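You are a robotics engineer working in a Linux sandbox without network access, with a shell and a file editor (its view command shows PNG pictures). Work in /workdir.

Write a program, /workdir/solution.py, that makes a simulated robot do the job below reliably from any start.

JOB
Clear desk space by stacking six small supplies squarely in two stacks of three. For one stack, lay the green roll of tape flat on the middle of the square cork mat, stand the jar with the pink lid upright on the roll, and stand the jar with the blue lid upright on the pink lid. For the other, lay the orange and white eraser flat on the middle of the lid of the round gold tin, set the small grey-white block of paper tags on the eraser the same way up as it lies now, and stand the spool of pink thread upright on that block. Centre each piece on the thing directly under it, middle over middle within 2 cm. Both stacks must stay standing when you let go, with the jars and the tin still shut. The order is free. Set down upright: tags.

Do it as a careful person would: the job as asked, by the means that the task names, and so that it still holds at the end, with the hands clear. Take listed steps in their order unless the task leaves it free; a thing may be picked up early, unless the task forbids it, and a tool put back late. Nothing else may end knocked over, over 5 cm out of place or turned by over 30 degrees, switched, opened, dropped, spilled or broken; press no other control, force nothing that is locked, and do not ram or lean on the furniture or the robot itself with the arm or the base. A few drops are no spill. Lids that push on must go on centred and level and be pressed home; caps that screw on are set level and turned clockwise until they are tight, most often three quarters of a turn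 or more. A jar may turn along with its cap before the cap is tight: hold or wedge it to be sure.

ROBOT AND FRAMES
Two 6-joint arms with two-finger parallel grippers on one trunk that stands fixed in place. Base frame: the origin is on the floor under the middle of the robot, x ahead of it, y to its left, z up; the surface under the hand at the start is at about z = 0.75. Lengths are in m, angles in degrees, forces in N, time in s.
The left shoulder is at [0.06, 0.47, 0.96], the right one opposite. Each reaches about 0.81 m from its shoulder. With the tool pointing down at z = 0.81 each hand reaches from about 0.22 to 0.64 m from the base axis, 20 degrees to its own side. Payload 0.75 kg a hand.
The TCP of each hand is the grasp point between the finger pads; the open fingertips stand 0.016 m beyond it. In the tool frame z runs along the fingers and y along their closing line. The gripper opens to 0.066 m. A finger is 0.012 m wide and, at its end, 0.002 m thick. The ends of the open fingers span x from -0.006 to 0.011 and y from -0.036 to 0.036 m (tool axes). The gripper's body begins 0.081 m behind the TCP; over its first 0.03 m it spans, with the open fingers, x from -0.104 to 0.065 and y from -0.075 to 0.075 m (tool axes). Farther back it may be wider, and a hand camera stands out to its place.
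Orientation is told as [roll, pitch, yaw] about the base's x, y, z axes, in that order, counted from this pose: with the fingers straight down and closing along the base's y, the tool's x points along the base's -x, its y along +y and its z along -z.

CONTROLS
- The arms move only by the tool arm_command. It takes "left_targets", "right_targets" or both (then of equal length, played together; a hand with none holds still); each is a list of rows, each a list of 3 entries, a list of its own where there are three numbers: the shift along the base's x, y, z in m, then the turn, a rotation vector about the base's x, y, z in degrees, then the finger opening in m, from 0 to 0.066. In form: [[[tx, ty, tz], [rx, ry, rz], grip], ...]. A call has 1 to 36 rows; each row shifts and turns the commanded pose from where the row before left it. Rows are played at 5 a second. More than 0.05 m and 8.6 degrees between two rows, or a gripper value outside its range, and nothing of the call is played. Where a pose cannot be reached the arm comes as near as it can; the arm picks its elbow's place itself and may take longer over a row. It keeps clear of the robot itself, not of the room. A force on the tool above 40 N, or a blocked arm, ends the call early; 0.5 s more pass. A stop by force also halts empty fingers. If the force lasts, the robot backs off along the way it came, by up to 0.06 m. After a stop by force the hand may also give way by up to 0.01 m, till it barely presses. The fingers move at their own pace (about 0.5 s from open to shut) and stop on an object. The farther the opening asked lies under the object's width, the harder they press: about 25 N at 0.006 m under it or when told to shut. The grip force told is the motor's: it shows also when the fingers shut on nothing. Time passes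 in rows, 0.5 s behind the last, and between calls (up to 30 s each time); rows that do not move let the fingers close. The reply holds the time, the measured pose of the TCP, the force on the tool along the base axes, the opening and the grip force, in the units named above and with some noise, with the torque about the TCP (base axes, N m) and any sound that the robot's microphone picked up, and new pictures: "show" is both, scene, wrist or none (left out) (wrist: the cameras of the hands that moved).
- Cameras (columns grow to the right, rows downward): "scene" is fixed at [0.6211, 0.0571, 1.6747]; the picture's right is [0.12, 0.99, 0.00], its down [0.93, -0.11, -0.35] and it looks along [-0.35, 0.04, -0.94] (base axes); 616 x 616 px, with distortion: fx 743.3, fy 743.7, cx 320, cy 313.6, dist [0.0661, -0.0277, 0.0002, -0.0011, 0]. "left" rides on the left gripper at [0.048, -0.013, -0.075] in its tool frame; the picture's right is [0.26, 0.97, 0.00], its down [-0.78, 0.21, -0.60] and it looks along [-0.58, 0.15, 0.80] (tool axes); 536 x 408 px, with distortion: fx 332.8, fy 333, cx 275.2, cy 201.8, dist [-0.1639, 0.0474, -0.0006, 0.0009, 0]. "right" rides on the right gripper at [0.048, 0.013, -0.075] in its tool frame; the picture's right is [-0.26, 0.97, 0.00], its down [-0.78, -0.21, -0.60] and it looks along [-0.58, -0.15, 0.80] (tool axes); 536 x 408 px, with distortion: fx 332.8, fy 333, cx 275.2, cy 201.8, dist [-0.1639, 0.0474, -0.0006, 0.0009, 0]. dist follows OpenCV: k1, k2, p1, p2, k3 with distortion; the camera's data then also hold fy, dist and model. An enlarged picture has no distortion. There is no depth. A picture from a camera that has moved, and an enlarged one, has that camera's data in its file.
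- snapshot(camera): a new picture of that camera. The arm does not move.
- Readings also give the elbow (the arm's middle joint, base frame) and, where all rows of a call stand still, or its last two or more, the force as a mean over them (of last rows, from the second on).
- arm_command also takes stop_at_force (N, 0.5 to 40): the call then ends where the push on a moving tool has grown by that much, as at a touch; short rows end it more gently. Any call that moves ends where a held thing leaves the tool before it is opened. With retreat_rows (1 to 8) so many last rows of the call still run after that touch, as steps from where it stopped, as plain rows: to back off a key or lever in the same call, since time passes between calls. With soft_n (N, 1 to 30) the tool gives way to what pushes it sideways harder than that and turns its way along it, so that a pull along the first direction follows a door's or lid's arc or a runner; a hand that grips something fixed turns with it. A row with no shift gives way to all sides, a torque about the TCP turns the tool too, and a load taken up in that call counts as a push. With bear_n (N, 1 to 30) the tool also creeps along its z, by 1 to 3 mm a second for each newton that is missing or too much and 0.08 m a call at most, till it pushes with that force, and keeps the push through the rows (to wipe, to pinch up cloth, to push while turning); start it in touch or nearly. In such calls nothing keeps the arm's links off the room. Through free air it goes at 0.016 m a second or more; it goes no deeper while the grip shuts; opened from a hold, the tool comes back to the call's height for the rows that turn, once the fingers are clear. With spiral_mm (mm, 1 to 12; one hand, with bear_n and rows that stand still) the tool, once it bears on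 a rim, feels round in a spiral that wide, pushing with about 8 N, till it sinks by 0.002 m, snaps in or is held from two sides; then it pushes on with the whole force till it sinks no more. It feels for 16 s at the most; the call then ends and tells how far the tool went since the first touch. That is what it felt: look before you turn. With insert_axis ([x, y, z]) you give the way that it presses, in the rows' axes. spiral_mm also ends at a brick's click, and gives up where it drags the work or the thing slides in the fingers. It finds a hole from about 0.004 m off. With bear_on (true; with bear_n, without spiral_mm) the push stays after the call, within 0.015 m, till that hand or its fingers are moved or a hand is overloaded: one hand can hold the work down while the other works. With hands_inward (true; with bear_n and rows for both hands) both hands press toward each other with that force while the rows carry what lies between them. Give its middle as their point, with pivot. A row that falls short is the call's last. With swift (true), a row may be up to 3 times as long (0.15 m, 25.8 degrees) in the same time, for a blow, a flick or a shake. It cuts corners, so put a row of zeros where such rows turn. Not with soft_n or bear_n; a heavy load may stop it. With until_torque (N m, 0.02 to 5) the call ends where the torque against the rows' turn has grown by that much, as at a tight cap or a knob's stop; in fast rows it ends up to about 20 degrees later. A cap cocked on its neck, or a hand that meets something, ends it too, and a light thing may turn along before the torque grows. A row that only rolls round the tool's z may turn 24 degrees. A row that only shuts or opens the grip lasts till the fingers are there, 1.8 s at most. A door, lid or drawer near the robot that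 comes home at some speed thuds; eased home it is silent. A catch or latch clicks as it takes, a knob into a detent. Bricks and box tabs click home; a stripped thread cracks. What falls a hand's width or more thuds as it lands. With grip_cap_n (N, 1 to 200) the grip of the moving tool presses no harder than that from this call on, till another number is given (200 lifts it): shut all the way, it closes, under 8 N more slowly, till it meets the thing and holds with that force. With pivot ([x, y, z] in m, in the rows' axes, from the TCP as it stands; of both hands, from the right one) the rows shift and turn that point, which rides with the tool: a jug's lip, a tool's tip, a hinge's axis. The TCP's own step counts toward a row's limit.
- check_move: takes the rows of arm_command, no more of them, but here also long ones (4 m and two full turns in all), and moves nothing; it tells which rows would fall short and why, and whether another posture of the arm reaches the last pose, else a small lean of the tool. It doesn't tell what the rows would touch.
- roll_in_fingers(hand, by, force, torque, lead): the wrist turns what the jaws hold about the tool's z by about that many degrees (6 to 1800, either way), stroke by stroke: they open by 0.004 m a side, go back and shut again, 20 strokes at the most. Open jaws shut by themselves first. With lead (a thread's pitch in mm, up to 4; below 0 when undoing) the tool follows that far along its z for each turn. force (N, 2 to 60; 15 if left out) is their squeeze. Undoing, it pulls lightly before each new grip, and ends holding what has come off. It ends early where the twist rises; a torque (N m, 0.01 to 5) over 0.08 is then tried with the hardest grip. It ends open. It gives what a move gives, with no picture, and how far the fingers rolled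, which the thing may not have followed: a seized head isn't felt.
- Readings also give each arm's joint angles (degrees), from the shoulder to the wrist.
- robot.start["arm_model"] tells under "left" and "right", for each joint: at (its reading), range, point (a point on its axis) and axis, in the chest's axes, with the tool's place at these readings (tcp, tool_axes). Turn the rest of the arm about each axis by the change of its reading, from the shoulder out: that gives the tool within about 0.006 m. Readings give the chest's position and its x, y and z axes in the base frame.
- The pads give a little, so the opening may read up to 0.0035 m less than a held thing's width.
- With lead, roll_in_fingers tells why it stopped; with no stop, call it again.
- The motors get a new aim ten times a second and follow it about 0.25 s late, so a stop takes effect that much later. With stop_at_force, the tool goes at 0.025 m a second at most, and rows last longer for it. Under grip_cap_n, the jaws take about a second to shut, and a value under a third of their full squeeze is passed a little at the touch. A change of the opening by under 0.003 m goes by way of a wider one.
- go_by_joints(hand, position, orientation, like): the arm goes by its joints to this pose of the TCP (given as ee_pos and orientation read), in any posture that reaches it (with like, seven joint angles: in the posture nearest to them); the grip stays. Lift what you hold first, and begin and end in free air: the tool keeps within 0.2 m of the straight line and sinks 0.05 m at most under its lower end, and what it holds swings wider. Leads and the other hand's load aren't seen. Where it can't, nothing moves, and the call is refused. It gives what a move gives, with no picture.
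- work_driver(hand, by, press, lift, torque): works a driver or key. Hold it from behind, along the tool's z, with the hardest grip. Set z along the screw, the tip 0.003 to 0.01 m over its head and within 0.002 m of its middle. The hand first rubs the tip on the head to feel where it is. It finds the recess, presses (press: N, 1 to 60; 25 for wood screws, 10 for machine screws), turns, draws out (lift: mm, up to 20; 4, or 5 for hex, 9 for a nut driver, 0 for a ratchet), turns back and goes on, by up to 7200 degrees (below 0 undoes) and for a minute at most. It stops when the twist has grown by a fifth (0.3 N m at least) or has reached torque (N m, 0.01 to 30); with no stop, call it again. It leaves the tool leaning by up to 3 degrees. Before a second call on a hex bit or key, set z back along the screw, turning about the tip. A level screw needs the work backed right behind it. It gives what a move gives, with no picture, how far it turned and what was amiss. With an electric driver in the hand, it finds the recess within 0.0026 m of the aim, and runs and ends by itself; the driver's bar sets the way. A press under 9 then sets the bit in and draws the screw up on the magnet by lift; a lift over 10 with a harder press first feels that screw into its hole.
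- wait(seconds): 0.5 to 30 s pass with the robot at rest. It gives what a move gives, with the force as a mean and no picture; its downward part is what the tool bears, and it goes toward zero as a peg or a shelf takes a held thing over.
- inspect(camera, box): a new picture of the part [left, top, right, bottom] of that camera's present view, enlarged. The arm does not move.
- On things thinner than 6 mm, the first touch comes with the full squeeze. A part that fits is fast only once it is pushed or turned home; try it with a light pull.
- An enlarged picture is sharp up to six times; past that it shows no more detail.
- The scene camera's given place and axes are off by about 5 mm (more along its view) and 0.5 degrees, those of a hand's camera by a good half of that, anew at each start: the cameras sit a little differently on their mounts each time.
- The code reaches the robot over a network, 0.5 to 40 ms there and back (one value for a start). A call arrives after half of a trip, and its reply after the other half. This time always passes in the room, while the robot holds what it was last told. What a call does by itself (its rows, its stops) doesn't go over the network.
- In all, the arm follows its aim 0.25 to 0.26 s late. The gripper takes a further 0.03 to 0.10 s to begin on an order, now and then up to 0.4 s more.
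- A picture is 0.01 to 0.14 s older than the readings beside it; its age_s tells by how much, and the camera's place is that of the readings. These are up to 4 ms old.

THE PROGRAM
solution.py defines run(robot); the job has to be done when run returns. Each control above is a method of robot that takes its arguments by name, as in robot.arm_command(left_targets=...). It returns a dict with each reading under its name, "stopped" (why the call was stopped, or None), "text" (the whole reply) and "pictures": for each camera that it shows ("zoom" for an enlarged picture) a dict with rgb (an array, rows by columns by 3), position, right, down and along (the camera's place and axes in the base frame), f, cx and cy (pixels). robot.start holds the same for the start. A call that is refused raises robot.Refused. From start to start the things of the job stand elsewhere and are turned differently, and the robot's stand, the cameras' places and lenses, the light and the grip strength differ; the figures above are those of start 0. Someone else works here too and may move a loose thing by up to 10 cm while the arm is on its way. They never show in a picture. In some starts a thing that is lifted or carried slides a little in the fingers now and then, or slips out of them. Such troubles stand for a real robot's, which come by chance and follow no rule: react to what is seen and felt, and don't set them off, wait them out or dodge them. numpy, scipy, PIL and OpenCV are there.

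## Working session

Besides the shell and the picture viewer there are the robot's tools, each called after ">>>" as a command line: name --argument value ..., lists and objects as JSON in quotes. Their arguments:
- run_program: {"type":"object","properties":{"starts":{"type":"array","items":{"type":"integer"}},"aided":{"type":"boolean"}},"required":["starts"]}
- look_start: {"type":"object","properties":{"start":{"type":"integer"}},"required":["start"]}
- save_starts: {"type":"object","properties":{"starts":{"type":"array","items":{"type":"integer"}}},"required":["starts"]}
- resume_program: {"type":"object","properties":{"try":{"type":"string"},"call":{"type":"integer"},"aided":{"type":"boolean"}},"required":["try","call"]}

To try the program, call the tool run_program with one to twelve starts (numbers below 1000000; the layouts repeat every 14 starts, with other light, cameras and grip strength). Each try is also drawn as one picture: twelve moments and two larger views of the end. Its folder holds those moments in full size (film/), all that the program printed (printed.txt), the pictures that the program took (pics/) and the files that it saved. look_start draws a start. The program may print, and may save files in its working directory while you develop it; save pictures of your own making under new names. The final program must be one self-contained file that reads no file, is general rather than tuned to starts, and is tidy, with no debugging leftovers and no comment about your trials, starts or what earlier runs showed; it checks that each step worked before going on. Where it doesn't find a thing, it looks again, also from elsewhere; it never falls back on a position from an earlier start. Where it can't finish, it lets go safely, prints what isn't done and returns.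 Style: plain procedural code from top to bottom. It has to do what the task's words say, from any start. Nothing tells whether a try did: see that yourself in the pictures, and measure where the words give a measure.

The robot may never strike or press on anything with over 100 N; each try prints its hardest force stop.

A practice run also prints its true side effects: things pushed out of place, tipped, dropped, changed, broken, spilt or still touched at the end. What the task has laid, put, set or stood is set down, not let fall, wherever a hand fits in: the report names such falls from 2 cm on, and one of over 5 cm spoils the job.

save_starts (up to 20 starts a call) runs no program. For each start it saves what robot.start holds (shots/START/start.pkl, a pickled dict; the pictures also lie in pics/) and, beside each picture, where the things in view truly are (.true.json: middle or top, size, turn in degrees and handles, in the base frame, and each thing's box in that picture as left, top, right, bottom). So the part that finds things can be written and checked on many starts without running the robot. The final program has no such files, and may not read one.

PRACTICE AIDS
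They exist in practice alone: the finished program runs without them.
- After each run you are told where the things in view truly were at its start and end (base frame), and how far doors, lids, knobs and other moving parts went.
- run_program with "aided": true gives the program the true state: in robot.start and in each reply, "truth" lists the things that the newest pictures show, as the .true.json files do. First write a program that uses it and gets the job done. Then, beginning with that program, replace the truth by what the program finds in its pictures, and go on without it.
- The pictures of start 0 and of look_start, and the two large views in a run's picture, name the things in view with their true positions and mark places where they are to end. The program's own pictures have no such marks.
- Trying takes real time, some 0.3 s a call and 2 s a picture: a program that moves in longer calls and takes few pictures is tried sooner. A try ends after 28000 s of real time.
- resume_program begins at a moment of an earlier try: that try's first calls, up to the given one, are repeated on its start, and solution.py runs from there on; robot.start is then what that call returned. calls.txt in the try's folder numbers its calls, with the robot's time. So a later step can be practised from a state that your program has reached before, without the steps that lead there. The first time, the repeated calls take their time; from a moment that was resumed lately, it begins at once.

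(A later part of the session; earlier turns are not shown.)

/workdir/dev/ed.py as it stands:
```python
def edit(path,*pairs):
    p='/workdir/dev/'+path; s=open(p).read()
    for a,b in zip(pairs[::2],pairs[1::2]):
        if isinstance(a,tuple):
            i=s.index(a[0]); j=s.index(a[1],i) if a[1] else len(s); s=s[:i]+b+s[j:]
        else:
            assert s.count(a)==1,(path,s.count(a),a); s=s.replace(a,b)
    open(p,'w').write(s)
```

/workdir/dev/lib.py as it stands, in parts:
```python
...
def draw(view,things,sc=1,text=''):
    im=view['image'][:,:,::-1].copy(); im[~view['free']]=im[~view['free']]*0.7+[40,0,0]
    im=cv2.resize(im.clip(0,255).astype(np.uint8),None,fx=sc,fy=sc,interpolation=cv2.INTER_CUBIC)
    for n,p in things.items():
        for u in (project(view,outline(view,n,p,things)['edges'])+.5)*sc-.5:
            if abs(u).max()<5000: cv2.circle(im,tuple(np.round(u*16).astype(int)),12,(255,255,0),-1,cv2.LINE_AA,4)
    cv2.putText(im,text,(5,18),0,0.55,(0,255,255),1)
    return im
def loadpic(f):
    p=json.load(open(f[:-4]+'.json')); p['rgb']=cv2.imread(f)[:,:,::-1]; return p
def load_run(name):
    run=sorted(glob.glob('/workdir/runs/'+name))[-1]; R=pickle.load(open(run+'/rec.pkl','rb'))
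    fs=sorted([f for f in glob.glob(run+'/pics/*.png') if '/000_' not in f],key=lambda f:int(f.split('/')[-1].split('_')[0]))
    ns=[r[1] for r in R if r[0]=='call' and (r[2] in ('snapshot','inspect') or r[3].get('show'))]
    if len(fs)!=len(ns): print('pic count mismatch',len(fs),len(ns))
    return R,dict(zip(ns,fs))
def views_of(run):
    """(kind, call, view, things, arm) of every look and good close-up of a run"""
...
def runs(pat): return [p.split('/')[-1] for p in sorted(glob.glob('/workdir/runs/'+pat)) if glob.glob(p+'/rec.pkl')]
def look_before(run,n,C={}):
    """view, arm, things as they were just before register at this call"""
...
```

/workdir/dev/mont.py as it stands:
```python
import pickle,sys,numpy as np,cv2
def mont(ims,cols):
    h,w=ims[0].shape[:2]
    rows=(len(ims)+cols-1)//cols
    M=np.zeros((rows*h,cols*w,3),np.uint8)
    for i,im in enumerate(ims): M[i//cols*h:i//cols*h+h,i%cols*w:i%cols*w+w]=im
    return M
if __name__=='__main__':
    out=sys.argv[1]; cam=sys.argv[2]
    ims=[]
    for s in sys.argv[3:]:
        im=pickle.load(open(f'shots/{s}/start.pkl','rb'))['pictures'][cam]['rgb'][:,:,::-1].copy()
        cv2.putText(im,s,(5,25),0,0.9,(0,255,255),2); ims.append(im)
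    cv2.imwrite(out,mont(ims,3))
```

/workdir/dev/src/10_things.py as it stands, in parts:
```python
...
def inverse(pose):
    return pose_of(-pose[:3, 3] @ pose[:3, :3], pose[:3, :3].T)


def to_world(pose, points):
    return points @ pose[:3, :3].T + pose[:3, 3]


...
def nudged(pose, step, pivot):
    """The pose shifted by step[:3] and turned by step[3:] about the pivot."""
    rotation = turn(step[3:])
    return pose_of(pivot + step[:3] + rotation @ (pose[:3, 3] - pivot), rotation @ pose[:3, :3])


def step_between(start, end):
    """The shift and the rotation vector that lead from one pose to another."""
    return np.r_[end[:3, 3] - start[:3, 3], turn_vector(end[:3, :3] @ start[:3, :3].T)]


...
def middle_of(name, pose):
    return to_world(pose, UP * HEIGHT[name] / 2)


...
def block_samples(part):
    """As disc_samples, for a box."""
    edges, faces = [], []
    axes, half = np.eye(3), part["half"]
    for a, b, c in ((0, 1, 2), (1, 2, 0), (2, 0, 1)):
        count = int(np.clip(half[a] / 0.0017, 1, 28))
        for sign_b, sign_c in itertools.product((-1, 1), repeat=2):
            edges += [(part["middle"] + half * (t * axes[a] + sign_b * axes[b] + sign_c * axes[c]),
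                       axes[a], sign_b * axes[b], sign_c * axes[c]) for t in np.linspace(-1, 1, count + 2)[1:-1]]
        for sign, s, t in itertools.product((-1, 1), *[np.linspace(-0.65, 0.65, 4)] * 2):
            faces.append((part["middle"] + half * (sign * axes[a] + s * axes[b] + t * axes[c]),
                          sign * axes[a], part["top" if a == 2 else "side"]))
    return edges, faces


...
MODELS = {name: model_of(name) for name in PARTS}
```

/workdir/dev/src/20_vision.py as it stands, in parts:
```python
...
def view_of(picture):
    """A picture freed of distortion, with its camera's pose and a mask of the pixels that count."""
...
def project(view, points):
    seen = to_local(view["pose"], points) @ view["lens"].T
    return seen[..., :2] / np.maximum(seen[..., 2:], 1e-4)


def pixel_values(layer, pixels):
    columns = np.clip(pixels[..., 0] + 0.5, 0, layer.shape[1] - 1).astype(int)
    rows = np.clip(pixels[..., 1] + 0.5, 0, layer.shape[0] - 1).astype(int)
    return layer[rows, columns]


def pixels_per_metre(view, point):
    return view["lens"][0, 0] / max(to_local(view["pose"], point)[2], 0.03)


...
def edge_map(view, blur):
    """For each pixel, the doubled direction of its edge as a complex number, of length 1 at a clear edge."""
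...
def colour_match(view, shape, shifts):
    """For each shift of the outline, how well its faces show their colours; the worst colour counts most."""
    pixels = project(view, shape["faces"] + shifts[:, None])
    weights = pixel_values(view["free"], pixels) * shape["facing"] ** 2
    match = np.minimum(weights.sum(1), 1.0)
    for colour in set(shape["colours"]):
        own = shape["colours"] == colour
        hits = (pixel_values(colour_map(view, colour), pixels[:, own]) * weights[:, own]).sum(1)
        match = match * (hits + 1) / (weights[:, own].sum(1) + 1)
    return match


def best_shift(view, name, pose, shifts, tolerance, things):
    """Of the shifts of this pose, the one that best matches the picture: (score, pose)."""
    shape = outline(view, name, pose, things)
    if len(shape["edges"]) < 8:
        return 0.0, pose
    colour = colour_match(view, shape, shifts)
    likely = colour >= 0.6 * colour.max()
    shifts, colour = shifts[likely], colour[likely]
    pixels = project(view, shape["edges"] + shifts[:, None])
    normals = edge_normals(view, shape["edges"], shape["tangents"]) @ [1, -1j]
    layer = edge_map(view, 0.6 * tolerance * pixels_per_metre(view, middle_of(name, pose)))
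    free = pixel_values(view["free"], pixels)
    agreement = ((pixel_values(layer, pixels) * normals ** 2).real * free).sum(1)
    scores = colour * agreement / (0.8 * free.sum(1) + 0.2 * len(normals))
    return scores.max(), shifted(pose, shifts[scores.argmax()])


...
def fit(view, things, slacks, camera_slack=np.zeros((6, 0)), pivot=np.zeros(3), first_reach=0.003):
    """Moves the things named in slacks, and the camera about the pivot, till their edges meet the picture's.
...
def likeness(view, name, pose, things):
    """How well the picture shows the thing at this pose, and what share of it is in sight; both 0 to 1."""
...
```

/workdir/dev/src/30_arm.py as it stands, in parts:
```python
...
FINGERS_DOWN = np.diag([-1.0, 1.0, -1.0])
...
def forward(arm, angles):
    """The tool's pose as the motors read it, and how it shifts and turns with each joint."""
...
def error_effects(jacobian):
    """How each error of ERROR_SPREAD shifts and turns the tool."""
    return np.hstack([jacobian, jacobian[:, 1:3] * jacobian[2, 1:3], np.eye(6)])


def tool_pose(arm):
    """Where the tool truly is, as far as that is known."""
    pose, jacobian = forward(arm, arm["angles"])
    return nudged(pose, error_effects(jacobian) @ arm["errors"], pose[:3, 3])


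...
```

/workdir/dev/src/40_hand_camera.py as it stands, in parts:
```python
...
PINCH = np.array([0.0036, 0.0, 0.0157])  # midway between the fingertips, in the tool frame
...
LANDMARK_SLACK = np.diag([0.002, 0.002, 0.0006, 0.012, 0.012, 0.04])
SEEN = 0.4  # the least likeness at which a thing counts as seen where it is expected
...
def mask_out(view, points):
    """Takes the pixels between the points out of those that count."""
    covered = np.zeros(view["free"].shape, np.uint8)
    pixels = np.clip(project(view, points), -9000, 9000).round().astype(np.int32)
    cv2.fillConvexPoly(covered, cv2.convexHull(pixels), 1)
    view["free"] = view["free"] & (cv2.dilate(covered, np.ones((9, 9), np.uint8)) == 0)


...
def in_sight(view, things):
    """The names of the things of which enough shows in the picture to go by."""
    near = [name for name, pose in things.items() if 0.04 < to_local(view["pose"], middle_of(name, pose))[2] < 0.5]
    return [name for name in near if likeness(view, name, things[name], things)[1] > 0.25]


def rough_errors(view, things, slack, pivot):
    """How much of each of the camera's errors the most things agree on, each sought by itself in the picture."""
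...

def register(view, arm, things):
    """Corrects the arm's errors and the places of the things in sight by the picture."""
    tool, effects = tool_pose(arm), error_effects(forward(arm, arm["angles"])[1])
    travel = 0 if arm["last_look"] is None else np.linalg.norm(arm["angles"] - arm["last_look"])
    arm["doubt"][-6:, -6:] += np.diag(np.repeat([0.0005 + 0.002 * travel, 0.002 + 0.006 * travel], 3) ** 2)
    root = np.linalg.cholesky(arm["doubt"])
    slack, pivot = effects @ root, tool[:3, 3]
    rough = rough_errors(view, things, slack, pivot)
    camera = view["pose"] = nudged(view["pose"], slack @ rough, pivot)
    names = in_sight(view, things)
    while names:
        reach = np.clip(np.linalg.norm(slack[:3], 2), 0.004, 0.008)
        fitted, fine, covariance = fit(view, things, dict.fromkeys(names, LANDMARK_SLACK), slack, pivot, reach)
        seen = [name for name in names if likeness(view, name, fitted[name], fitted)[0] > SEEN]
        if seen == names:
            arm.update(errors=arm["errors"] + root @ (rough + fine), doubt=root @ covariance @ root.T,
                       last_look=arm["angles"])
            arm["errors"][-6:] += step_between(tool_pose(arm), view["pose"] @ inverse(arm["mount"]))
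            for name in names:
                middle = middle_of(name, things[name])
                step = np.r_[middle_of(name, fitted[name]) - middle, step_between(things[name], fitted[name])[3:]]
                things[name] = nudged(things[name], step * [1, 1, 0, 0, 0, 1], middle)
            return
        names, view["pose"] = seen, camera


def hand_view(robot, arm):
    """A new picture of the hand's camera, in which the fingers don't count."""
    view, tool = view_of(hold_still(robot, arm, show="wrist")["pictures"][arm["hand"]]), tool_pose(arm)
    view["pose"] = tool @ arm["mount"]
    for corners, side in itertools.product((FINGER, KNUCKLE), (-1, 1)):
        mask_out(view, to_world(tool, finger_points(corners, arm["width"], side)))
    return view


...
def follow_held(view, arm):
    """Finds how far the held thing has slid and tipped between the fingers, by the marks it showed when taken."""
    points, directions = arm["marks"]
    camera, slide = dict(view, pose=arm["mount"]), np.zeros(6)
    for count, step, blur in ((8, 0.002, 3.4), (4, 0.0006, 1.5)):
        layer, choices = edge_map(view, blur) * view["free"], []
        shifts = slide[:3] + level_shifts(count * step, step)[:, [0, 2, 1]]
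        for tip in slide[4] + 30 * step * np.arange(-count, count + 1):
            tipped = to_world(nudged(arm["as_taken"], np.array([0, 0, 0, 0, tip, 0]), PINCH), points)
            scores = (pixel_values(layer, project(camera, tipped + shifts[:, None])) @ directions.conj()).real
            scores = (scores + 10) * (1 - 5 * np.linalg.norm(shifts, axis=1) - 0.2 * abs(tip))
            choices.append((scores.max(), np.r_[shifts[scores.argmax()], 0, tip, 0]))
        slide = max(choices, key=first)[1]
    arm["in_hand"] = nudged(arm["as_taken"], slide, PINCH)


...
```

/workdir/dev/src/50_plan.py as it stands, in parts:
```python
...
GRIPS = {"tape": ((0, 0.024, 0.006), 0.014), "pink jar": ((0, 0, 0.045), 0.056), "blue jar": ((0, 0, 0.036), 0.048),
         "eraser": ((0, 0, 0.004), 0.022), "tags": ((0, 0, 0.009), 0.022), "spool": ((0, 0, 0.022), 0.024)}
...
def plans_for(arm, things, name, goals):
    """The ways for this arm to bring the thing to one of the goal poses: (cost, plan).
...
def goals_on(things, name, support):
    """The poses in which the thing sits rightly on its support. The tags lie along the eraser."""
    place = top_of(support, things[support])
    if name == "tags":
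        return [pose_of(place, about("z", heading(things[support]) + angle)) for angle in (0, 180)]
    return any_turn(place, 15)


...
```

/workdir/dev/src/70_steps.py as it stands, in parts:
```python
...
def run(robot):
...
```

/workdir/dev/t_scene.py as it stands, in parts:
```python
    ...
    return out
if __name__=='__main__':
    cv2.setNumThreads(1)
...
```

View /workdir/dev/a.png

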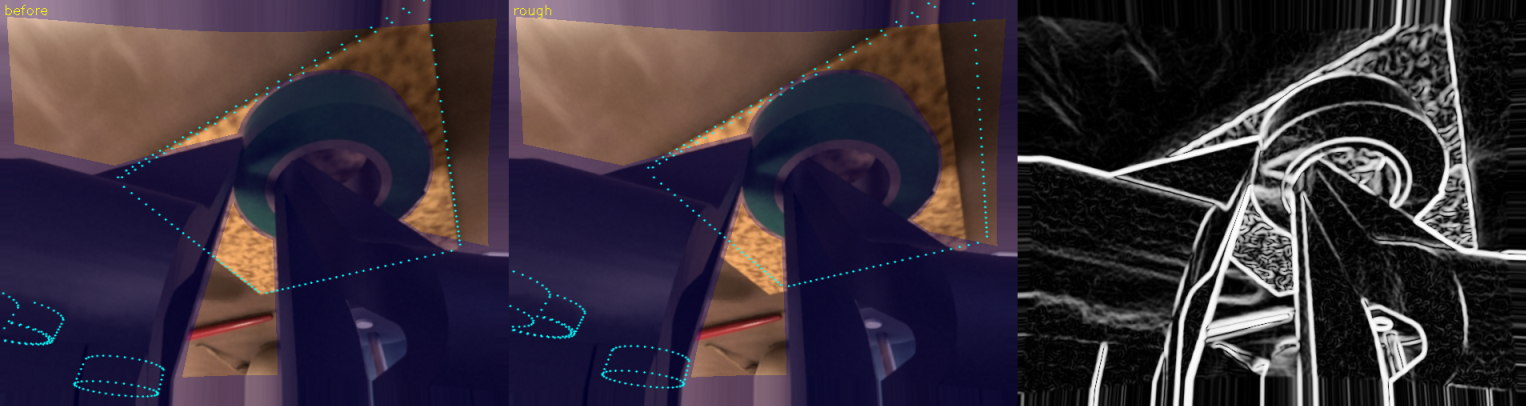

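```bash
cd /workdir/dev; cat > e1.py <<'E'
from ed import edit
edit('src/10_things.py',
'''        for sign, s, t in itertools.product((-1, 1), *[np.linspace(-0.65, 0.65, 4)] * 2):
''','''        shares = np.linspace(-0.9, 0.9, 9) if half.max() > 0.05 else np.linspace(-0.65, 0.65, 4)
        for sign, s, t in itertools.product((-1, 1), shares, shares):
''')
edit('src/20_vision.py',
'    match = np.minimum(weights.sum(1), 1.0)\n','    match = 0.6 + 0.4 * np.minimum(weights.sum(1), 1.0)\n',
'likely = colour >= 0.6 * colour.max()','likely = colour >= 0.5 * colour.max()',
'''    colour = colour_match(view, shape, shifts)
    likely''','''    lengths = np.linalg.norm(shifts, axis=1)
    colour = colour_match(view, shape, shifts) * (1 - 0.25 * lengths / lengths.max())
    likely''')
edit('src/40_hand_camera.py',
('def register','def hand_view'),
'''def fine_errors(view, things, slack, pivot, rough):
    """Refines rough amounts of the camera's errors by the things that show: (merit, amounts, covariance, things)."""
    camera = nudged(view["pose"], slack @ rough, pivot)
    names = in_sight(dict(view, pose=camera), things)
    while names:
        moved, reach = dict(view, pose=camera), np.clip(np.linalg.norm(slack[:3], 2), 0.004, 0.008)
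        fitted, fine, covariance = fit(moved, things, dict.fromkeys(names, LANDMARK_SLACK), slack, pivot, reach)
        matches = {name: likeness(moved, name, fitted[name], fitted) for name in names}
        names = [name for name in names if matches[name][0] > SEEN]
        if len(names) == len(matches):
            merit = sum(30 * (match - 0.3) * np.sqrt(share) for match, share in matches.values())
            return merit - 0.4 * np.sum((rough + fine) ** 2), rough + fine, covariance, fitted, moved["pose"]
    return (0.0,)


def register(view, arm, things):
    """Corrects the arm's errors and the places of the things in sight by the picture."""
    tool, effects = tool_pose(arm), error_effects(forward(arm, arm["angles"])[1])
    travel = 0 if arm["last_look"] is None else np.linalg.norm(arm["angles"] - arm["last_look"])
    doubt = arm["doubt"].copy()
    doubt[-6:, -6:] += np.diag(np.repeat([0.0005 + 0.002 * travel, 0.002 + 0.006 * travel], 3) ** 2)
    root = np.linalg.cholesky(doubt)
    slack, pivot = effects @ root, tool[:3, 3]
    best = max((fine_errors(view, things, slack, pivot, rough)
                for rough in (np.zeros(len(root)), rough_errors(view, things, slack, pivot))), key=first)
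    if best[0] <= 0:
        return
    _, amounts, covariance, fitted, view["pose"] = best
    arm.update(errors=arm["errors"] + root @ amounts, doubt=root @ covariance @ root.T, last_look=arm["angles"])
    arm["errors"][-6:] += step_between(tool_pose(arm), view["pose"] @ inverse(arm["mount"]))
    for name, pose in things.items():
        step = np.r_[middle_of(name, fitted[name]) - middle_of(name, pose), step_between(pose, fitted[name])[3:]]
        things[name] = nudged(pose, step * [1, 1, 0, 0, 0, 1], middle_of(name, pose))


''')
E
python3 e1.py; cat > t_reg.py <<'E'
from lib import *
from multiprocessing import Pool
np.set_printoptions(precision=1)
def work(run):
    R,PF=load_run(run); out=[]
    for r in R:
        if r[0]!='look': continue
        v,arm,T=look_before(run,r[1]); t0=tool_pose(arm); ll=arm['last_look']
        if arm['held']: mask_out(v, to_world(t0 @ arm["as_taken"], MODELS[arm["held"]]["hull"]))
        register(v,arm,T); t1=tool_pose(arm); old=tool_pose(r[4])
        P=lambda t: to_world(t,PINCH+[0,0,min(0.1,max(0,t0[2,3]-0.8))])
        d=np.linalg.norm(P(t1)-P(old))*1000; c=np.linalg.norm(P(t1)-P(t0))*1000
        if d>2 or (c>6 and ll is not None): print(run[4:],r[1],'diff %.1f'%d,'new',(P(t1)-P(t0))*1000,'old',(P(old)-P(t0))*1000,' '.join('%s:%.2f'%(n[:4],likeness(v,n,T[n],T)[0]) for n in in_sight(v,T)),flush=True)
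        out.append((d,c,arm['last_look'] is ll))
    return out
if __name__=='__main__':
    cv2.setNumThreads(1)
    O=np.array(sum(Pool(2).map(work,sum([runs(a) for a in sys.argv[1:]],[])),[])); print(len(O),np.percentile(O[:,:2],[50,90,99],axis=0).T,O[:,2].sum())
E
time OMP_NUM_THREADS=1 python3 t_reg.py '009*'
cat > t_trk.py <<'E'
from lib import *
from multiprocessing import Pool
def score(v,arm,pose,blur=1.5):
    pts,d=arm['marks']; layer=edge_map(v,blur)*v['free']
    return (pixel_values(layer,project(dict(v,pose=arm['mount']),to_world(pose,pts)))@d.conj()).real/np.sum(np.abs(d)**2)
def work(run):
    R,PF=load_run(run); out=[]; rng=np.random.default_rng(1)
    for r in R:
        if r[0]!='look' or not r[2]['held'] or (run=='009_start7' and r[1]>225): continue
        v,arm,T=look_before(run,r[1]); s0=score(v,arm,arm['as_taken']); s1=score(v,arm,r[4]['in_hand'])
        e=np.linalg.norm((r[4]['in_hand']-arm['as_taken'])[:3,3])*1000+np.degrees(abs(step_between(arm['as_taken'],r[4]['in_hand'])[4]))*.3
        w=[score(v,arm,nudged(arm['as_taken'],np.array(s),PINCH)) for s in ([.004,0,0,0,0,0],[0,0,.004,0,0,0],[0,0,0,0,.12,0])]
        out.append((arm['held'],run,r[1],len(arm['marks'][0]),s0,s1,e,*w))
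    return out
if __name__=='__main__':
    O=sum(Pool(2).map(work,sum([runs(a) for a in sys.argv[1:]],[])),[])
    for n in GRIPS:
        a=np.array([o[3:] for o in O if o[0]==n]); print(n,len(a),'marks',np.percentile(a[:,0],[0,50]),'null',np.percentile(a[:,1],[0,5,50,95]),'if slid',np.median(a[:,4:],0))
    for o in O:
        if o[6]>2: print(o[:4],np.array(o[4:7]))
E
OMP_NUM_THREADS=1 python3 t_trk.py '009*' '007*'
```

```text
start12 17 diff 0.1 new [-1.   1.7 -7. ] old [-1.1  1.6 -7. ] mat:0.88 tape:0.87 pink:0.79 blue:0.88 tin:0.79 eras:0.93
start17 17 diff 0.3 new [-6.8  5.   3. ] old [-7.   5.1  2.9] pink:0.93 blue:0.95 tin:0.79 eras:0.87 tags:0.79
start5 38 diff 12.1 new [-0.3  0.6  0. ] old [ -2.5 -10.5   4.4] mat:0.88
start5 50 diff 0.0 new [ 1.6  6.6 -1.7] old [ 1.6  6.6 -1.7] mat:0.73
start5 92 diff 0.0 new [ 0.9  7.4 -4.8] old [ 0.9  7.4 -4.8] mat:1.00
start7 165 diff 0.0 new [ 6.  -1.5 -3. ] old [ 6.  -1.5 -3. ] tin:0.43 eras:0.72
start7 185 diff 0.3 new [-7.1  5.1  2. ] old [-7.   5.3  1.8] mat:0.73 spoo:0.85 tape:0.87
start7 198 diff 0.0 new [ 5.5 -7.3  0.3] old [ 5.5 -7.3  0.3] tags:0.73
start7 229 diff 0.0 new [-7.9  4.1  0.8] old [-7.9  4.1  0.8] blue:0.50 mat:0.58 spoo:0.69 tags:0.87 eras:0.90 tin:0.86
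start7 246 diff 14.3 new [-0.6 -5.2 -2.8] old [  2.6   2.8 -14.3] tape:0.83 mat:0.96 spoo:0.00 eras:0.27 tin:0.92
start7 280 diff 2.8 new [-8.1 -0.4 12. ] old [-9.8 -2.6 11.4] pink:0.73 tin:0.87 tags:0.62
start7 317 diff 2.5 new [ 0.7 -0.5 -1.2] old [ 0.7 -2.2  0.5] pink:0.80 tape:0.79 mat:0.80 tags:0.15 tin:0.62
start7 351 diff 2.9 new [ 0.8 -0.6 -0.9] old [ 1.  -2.6  1.1] pink:0.82 tape:0.83 mat:0.82 tags:0.21 tin:0.70
start7 384 diff 4.4 new [ 0.6 -0.5 -1.7] old [-0.2 -2.2  2.2] pink:0.74 tape:0.83 mat:0.83 tags:0.15 tin:0.69
715 [[ 0.1  0.4  1.8]
 [ 0.6  2.4 11.3]] 58.0
tape 83 marks [1964. 2220.] null [0.4  0.68 0.8  0.96] if slid [0.26 0.37 0.49]
pink jar 76 marks [5769. 6666.] null [0.53 0.57 0.76 0.95] if slid [0.11 0.33 0.28]
blue jar 73 marks [4982. 5732.] null [0.44 0.61 0.71 0.91] if slid [0.11 0.32 0.29]
eraser 68 marks [1646. 1961.] null [0.34 0.44 0.68 0.95] if slid [0.28 0.37 0.43]
tags 79 marks [ 982. 1503.] null [0.33 0.36 0.51 0.93] if slid [0.17 0.27 0.3 ]
spool 73 marks [1338. 1887.] null [0.5  0.54 0.72 0.93] if slid [0.21 0.39 0.49]
('eraser', '009_start15', 286, 2157) [0.34 0.5  2.09]
('eraser', '009_start15', 288, 2157) [0.36 0.51 2.09]
('tags', '009_start5', 221, 1602) [ 0.4   0.39 14.02]
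('tags', '009_start5', 230, 1602) [0.39 0.51 3.19]
('tags', '009_start5', 236, 1602) [0.61 0.76 2.7 ]
('spool', '009_start7', 198, 1845) [0.57 0.56 3.62]
('spool', '009_start7', 202, 1845) [0.6  0.57 4.23]
('tape', '007_start14', 35, 2549) [0.7  0.88 2.25]
('tape', '007_start14', 37, 2549) [0.68 0.86 2.25]
('tape', '007_start14', 40, 2549) [0.68 0.89 2.25]
('eraser', '007_start14', 129, 1888) [0.47 0.7  2.2 ]
('eraser', '007_start14', 131, 1888) [0.4  0.61 3.55]
('eraser', '007_start14', 133, 1888) [0.42 0.63 3.55]
('tags', '007_start14', 154, 1084) [0.56 0.88 2.28]
('tags', '007_start14', 156, 1084) [0.48 0.69 2.09]
('spool', '007_start14', 192, 1724) [0.55 0.55 4.99]
('tape', '007_start4', 37, 1970) [0.41 0.75 2.83]
('tape', '007_start4', 39, 1970) [0.4  0.74 2.43]
('tape', '007_start4', 42, 1970) [0.46 0.82 2.43]
('blue jar', '007_start4', 101, 5348) [0.44 0.53 2.89]
('blue jar', '007_start4', 103, 5348) [0.46 0.54 2.89]
('blue jar', '007_start4', 105, 5348) [0.47 0.57 2.89]
('tags', '007_start4', 167, 1605) [ 0.4   0.39 13.73]
real	4m4.738s
user	5m14.948s
sys	0m13.751s
```

```bash
cd /workdir/dev; cat > t1.py <<'E'
from lib import *
R,PF=load_run('009_start13')
L=[r for r in R if r[0]=='look' and r[1]<226]; T=L[-1][5]; arm=[r[4] for r in L if r[4]['hand']=='right'][-1]
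P=sorted(plans_for(arm,T,'spool',goals_on(T,'spool','tags')),key=first)
pt=lambda p:'%s%s'%(p[:3,3]*1000,Rotation.from_matrix(p[:3,:3]@FINGERS_DOWN).as_euler('xyz',degrees=True))
for c,p in P[:40:4]: print('%.1f'%c,pt(T['spool']@p['take']),pt(p['leave']))
for r in R:
    if r[0]=='call' and r[2]=='check_move' and 205<r[1]<226: print(r[1],r[4]['text'][:260])
E
python3 t1.py
```

```text
0.9 [431.61  -1.86 789.01][ -0.   -20.    45.35] [ 530.65 -124.86  858.51][ -0. -20.  45.]
1.3 [431.81  -2.01 789.01][  0.   -20.    60.35] [ 530.85 -125.01  858.51][  0. -20.  60.]
1.5 [430.69  -3.98 788.9 ][  0.   -30.    60.35] [ 528.53 -125.8   858.4 ][  0. -30.  30.]
1.6 [431.46  -1.66 789.01][  0.   -20.    30.35] [ 530.85 -125.01  858.51][  0. -20.  60.]
1.8 [429.5  -2.8 788.9][  0.   -30.    30.35] [ 529.05 -126.47  858.4 ][ -0. -30.  45.]
1.9 [431.46  -1.66 789.01][  0.   -20.    30.35] [ 530.5  -124.66  858.51][  0. -20.  30.]
2.1 [431.47  -4.3  788.9 ][  0.   -30.    75.35] [ 528.21 -125.02  858.4 ][  0. -30.  15.]
2.6 [429.17  -2.03 788.9 ][ -0.   -30.    15.35] [ 528.21 -125.02  858.4 ][  0. -30.  15.]
3.9 [431.61  -1.86 789.01][ -0.   -20.    45.35] [ 530.65 -124.86  858.51][ -0. -20.  45.]
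4.2 [431.61  -1.86 789.01][ -0.   -20.    45.35] [ 530.85 -125.01  858.51][  0. -20.  60.]
206 right hand would fall short: row 1, 2, 3, 4 (row 1: the arm would meet the other arm; short by 0.028 m and 3.0 degrees; no clear posture reaches the last pose from here; it does with the tool turned by [9.0, 11.0, 5.0] degrees about the base axes)
207 right hand would fall short: row 1, 2, 3, 4 (row 1: the arm would meet the other arm; short by 0.049 m and 6.0 degrees; no clear posture reaches the last pose from here; it does with the tool turned by [6.0, 13.0, 5.0] degrees about the base axes)
208 right hand would fall short: row 1, 2, 3, 4 (row 1: the arm would meet the other arm; short by 0.014 m and 1.0 degrees; no clear posture reaches the last pose from here; it does with the tool turned by [14.0, -3.0, 4.0] degrees about the base axes)
209 right hand would fall short: row 1, 2, 3, 4 (row 1: the arm would meet the other arm; short by 0.063 m and 9.0 degrees; no clear posture reaches the last pose from here; it does with the tool turned by [3.0, 14.0, 4.0] degrees about the base axes)
210 right hand would fall short: row 1, 2, 3, 4 (row 1: the arm would meet the other arm; short by 0.027 m and 3.0 degrees; another posture of the arm reaches the last pose)
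211 right hand would fall short: row 1, 2, 3, 4 (row 1: the arm would meet the other arm; short by 0.037 m and 4.0 degrees; another posture of the arm reaches the last pose)
212 right hand would fall short: row 1, 2, 3, 4 (row 1: the arm would meet the other arm; short by 0.019 m and 2.0 degrees; another posture of the arm reaches the last pose)
213 right hand would fall short: row 1, 2, 3, 4 (row 1: the arm would meet the other arm; short by 0.042 m and 6.0 degrees; another posture of the arm reaches the last pose)
214 right hand would fall short: row 1, 2, 3, 4 (row 1: the arm would meet the other arm; short by 0.043 m and 2.0 degrees; no clear posture reaches the last pose from here; it does with the tool turned by [13.0, -7.0, 5.0] degrees about the base axes)
215 right hand would fall short: row 1, 2, 3, 4 (row 1: the arm would meet the other arm; short by 0.017 m and 1.0 degrees; no clear posture reaches the last pose from here; it does with the tool turned by [12.0, 5.0, 8.0] degrees about the base axes)
216 right hand would fall short: row 1, 2, 3, 4 (row 1: the arm would meet the other arm; short by 0.039 m and 3.0 degrees; no clear posture reaches the last pose from here; it does with the tool turned by [30.0, 2.0, 5.0] degrees about the base axes)
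217 right hand would fall short: row 1, 2, 3, 4 (row 1: the arm would meet the other arm; short by 0.059 m and 6.0 degrees; no clear posture reaches the last pose from here; it does with the tool turned by [14.0, 5.0, 2.0] degrees about the base axes)
218 right hand would fall short: row 1, 2, 3, 4 (row 1: the arm would meet the other arm; short by 0.042 m and 2.0 degrees; no clear posture reaches the last pose from here; it does with the tool turned by [25.0, 16.0, 5.0] degrees about the base axes)
219 right hand would fall short: row 1, 2, 3, 4 (row 1: the arm would meet the other arm; short by 0.084 m and 11.0 degrees; no clear posture reaches the last pose from here; it does with the tool turned by [12.0, 8.0, 2.0] degrees about the base axes)
220 right hand would fall short: row 1, 2, 3, 4 (row 1: the arm would meet the other arm; short by 0.058 m and 2.0 degrees; no clear posture reaches the last pose from here; it does with the tool turned by [28.0, 9.0, 6.0] degrees about the base axes)
221 right hand would fall short: row 1, 2, 3, 4 (row 1: the arm would meet the other arm; short by 0.012 m and 2.0 degrees; another posture of the arm reaches the last pose)
222 right hand would fall short: row 1, 2, 3, 4 (row 1: the arm would meet the other arm; short by 0.021 m and 2.0 degrees; another posture of the arm reaches the last pose)
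223 right hand would fall short: row 1, 2, 3, 4 (row 1: the arm would meet the other arm; short by 0.024 m and 2.0 degrees; another posture of the arm reaches the last pose)
224 right hand would fall short: row 1, 2, 3, 4 (row 1: the arm would meet the other arm; short by 0.006 m and 1.0 degrees; another posture of the arm reaches the last pose)
225 right hand would fall short: row 1, 2, 3, 4 (row 1: the arm would meet the other arm; short by 0.018 m and 3.0 degrees; another posture of the arm reaches the last pose)
```

```bash
cd /workdir/dev; cat > t_lie.py <<'E'
from lib import *
ims=[]
for run,name,xy,n0,rad in (('009_start15','blue jar',(0.367,0.085),102,0.024),('009_start7','spool',(0.325,-0.232),261,0.014)):
    R,PF=load_run(run); V=[]
    n=[r[1] for r in R if r[0]=='call' and r[2]=='snapshot' and r[1]>n0][0]; V.append((n,view_of(loadpic(PF[n]))))
    for kind,k,v,TT,arm in views_of(run):
        if kind=='hand' and n<k<n+45 and pixel_values(v['free'],project(v,np.r_[xy,0.77])): V.append((k,v))
    for k,v in V[:5]:
        m=np.r_[xy,0.75+rad]; ppm=pixels_per_metre(v,m); sc=300/(0.12*ppm); im=draw(v,{},sc); c=(project(v,m)*sc).astype(int)+400
        im=cv2.copyMakeBorder(im,400,400,400,400,0)[c[1]-130:c[1]+130,c[0]-150:c[0]+150].copy()
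        cv2.putText(im,'%d'%k,(5,18),0,0.55,(0,255,255),1); ims.append(im)
cv2.imwrite('a.png',mont(ims,5))
E
python3 t_lie.py
```

```text
(no output)
```

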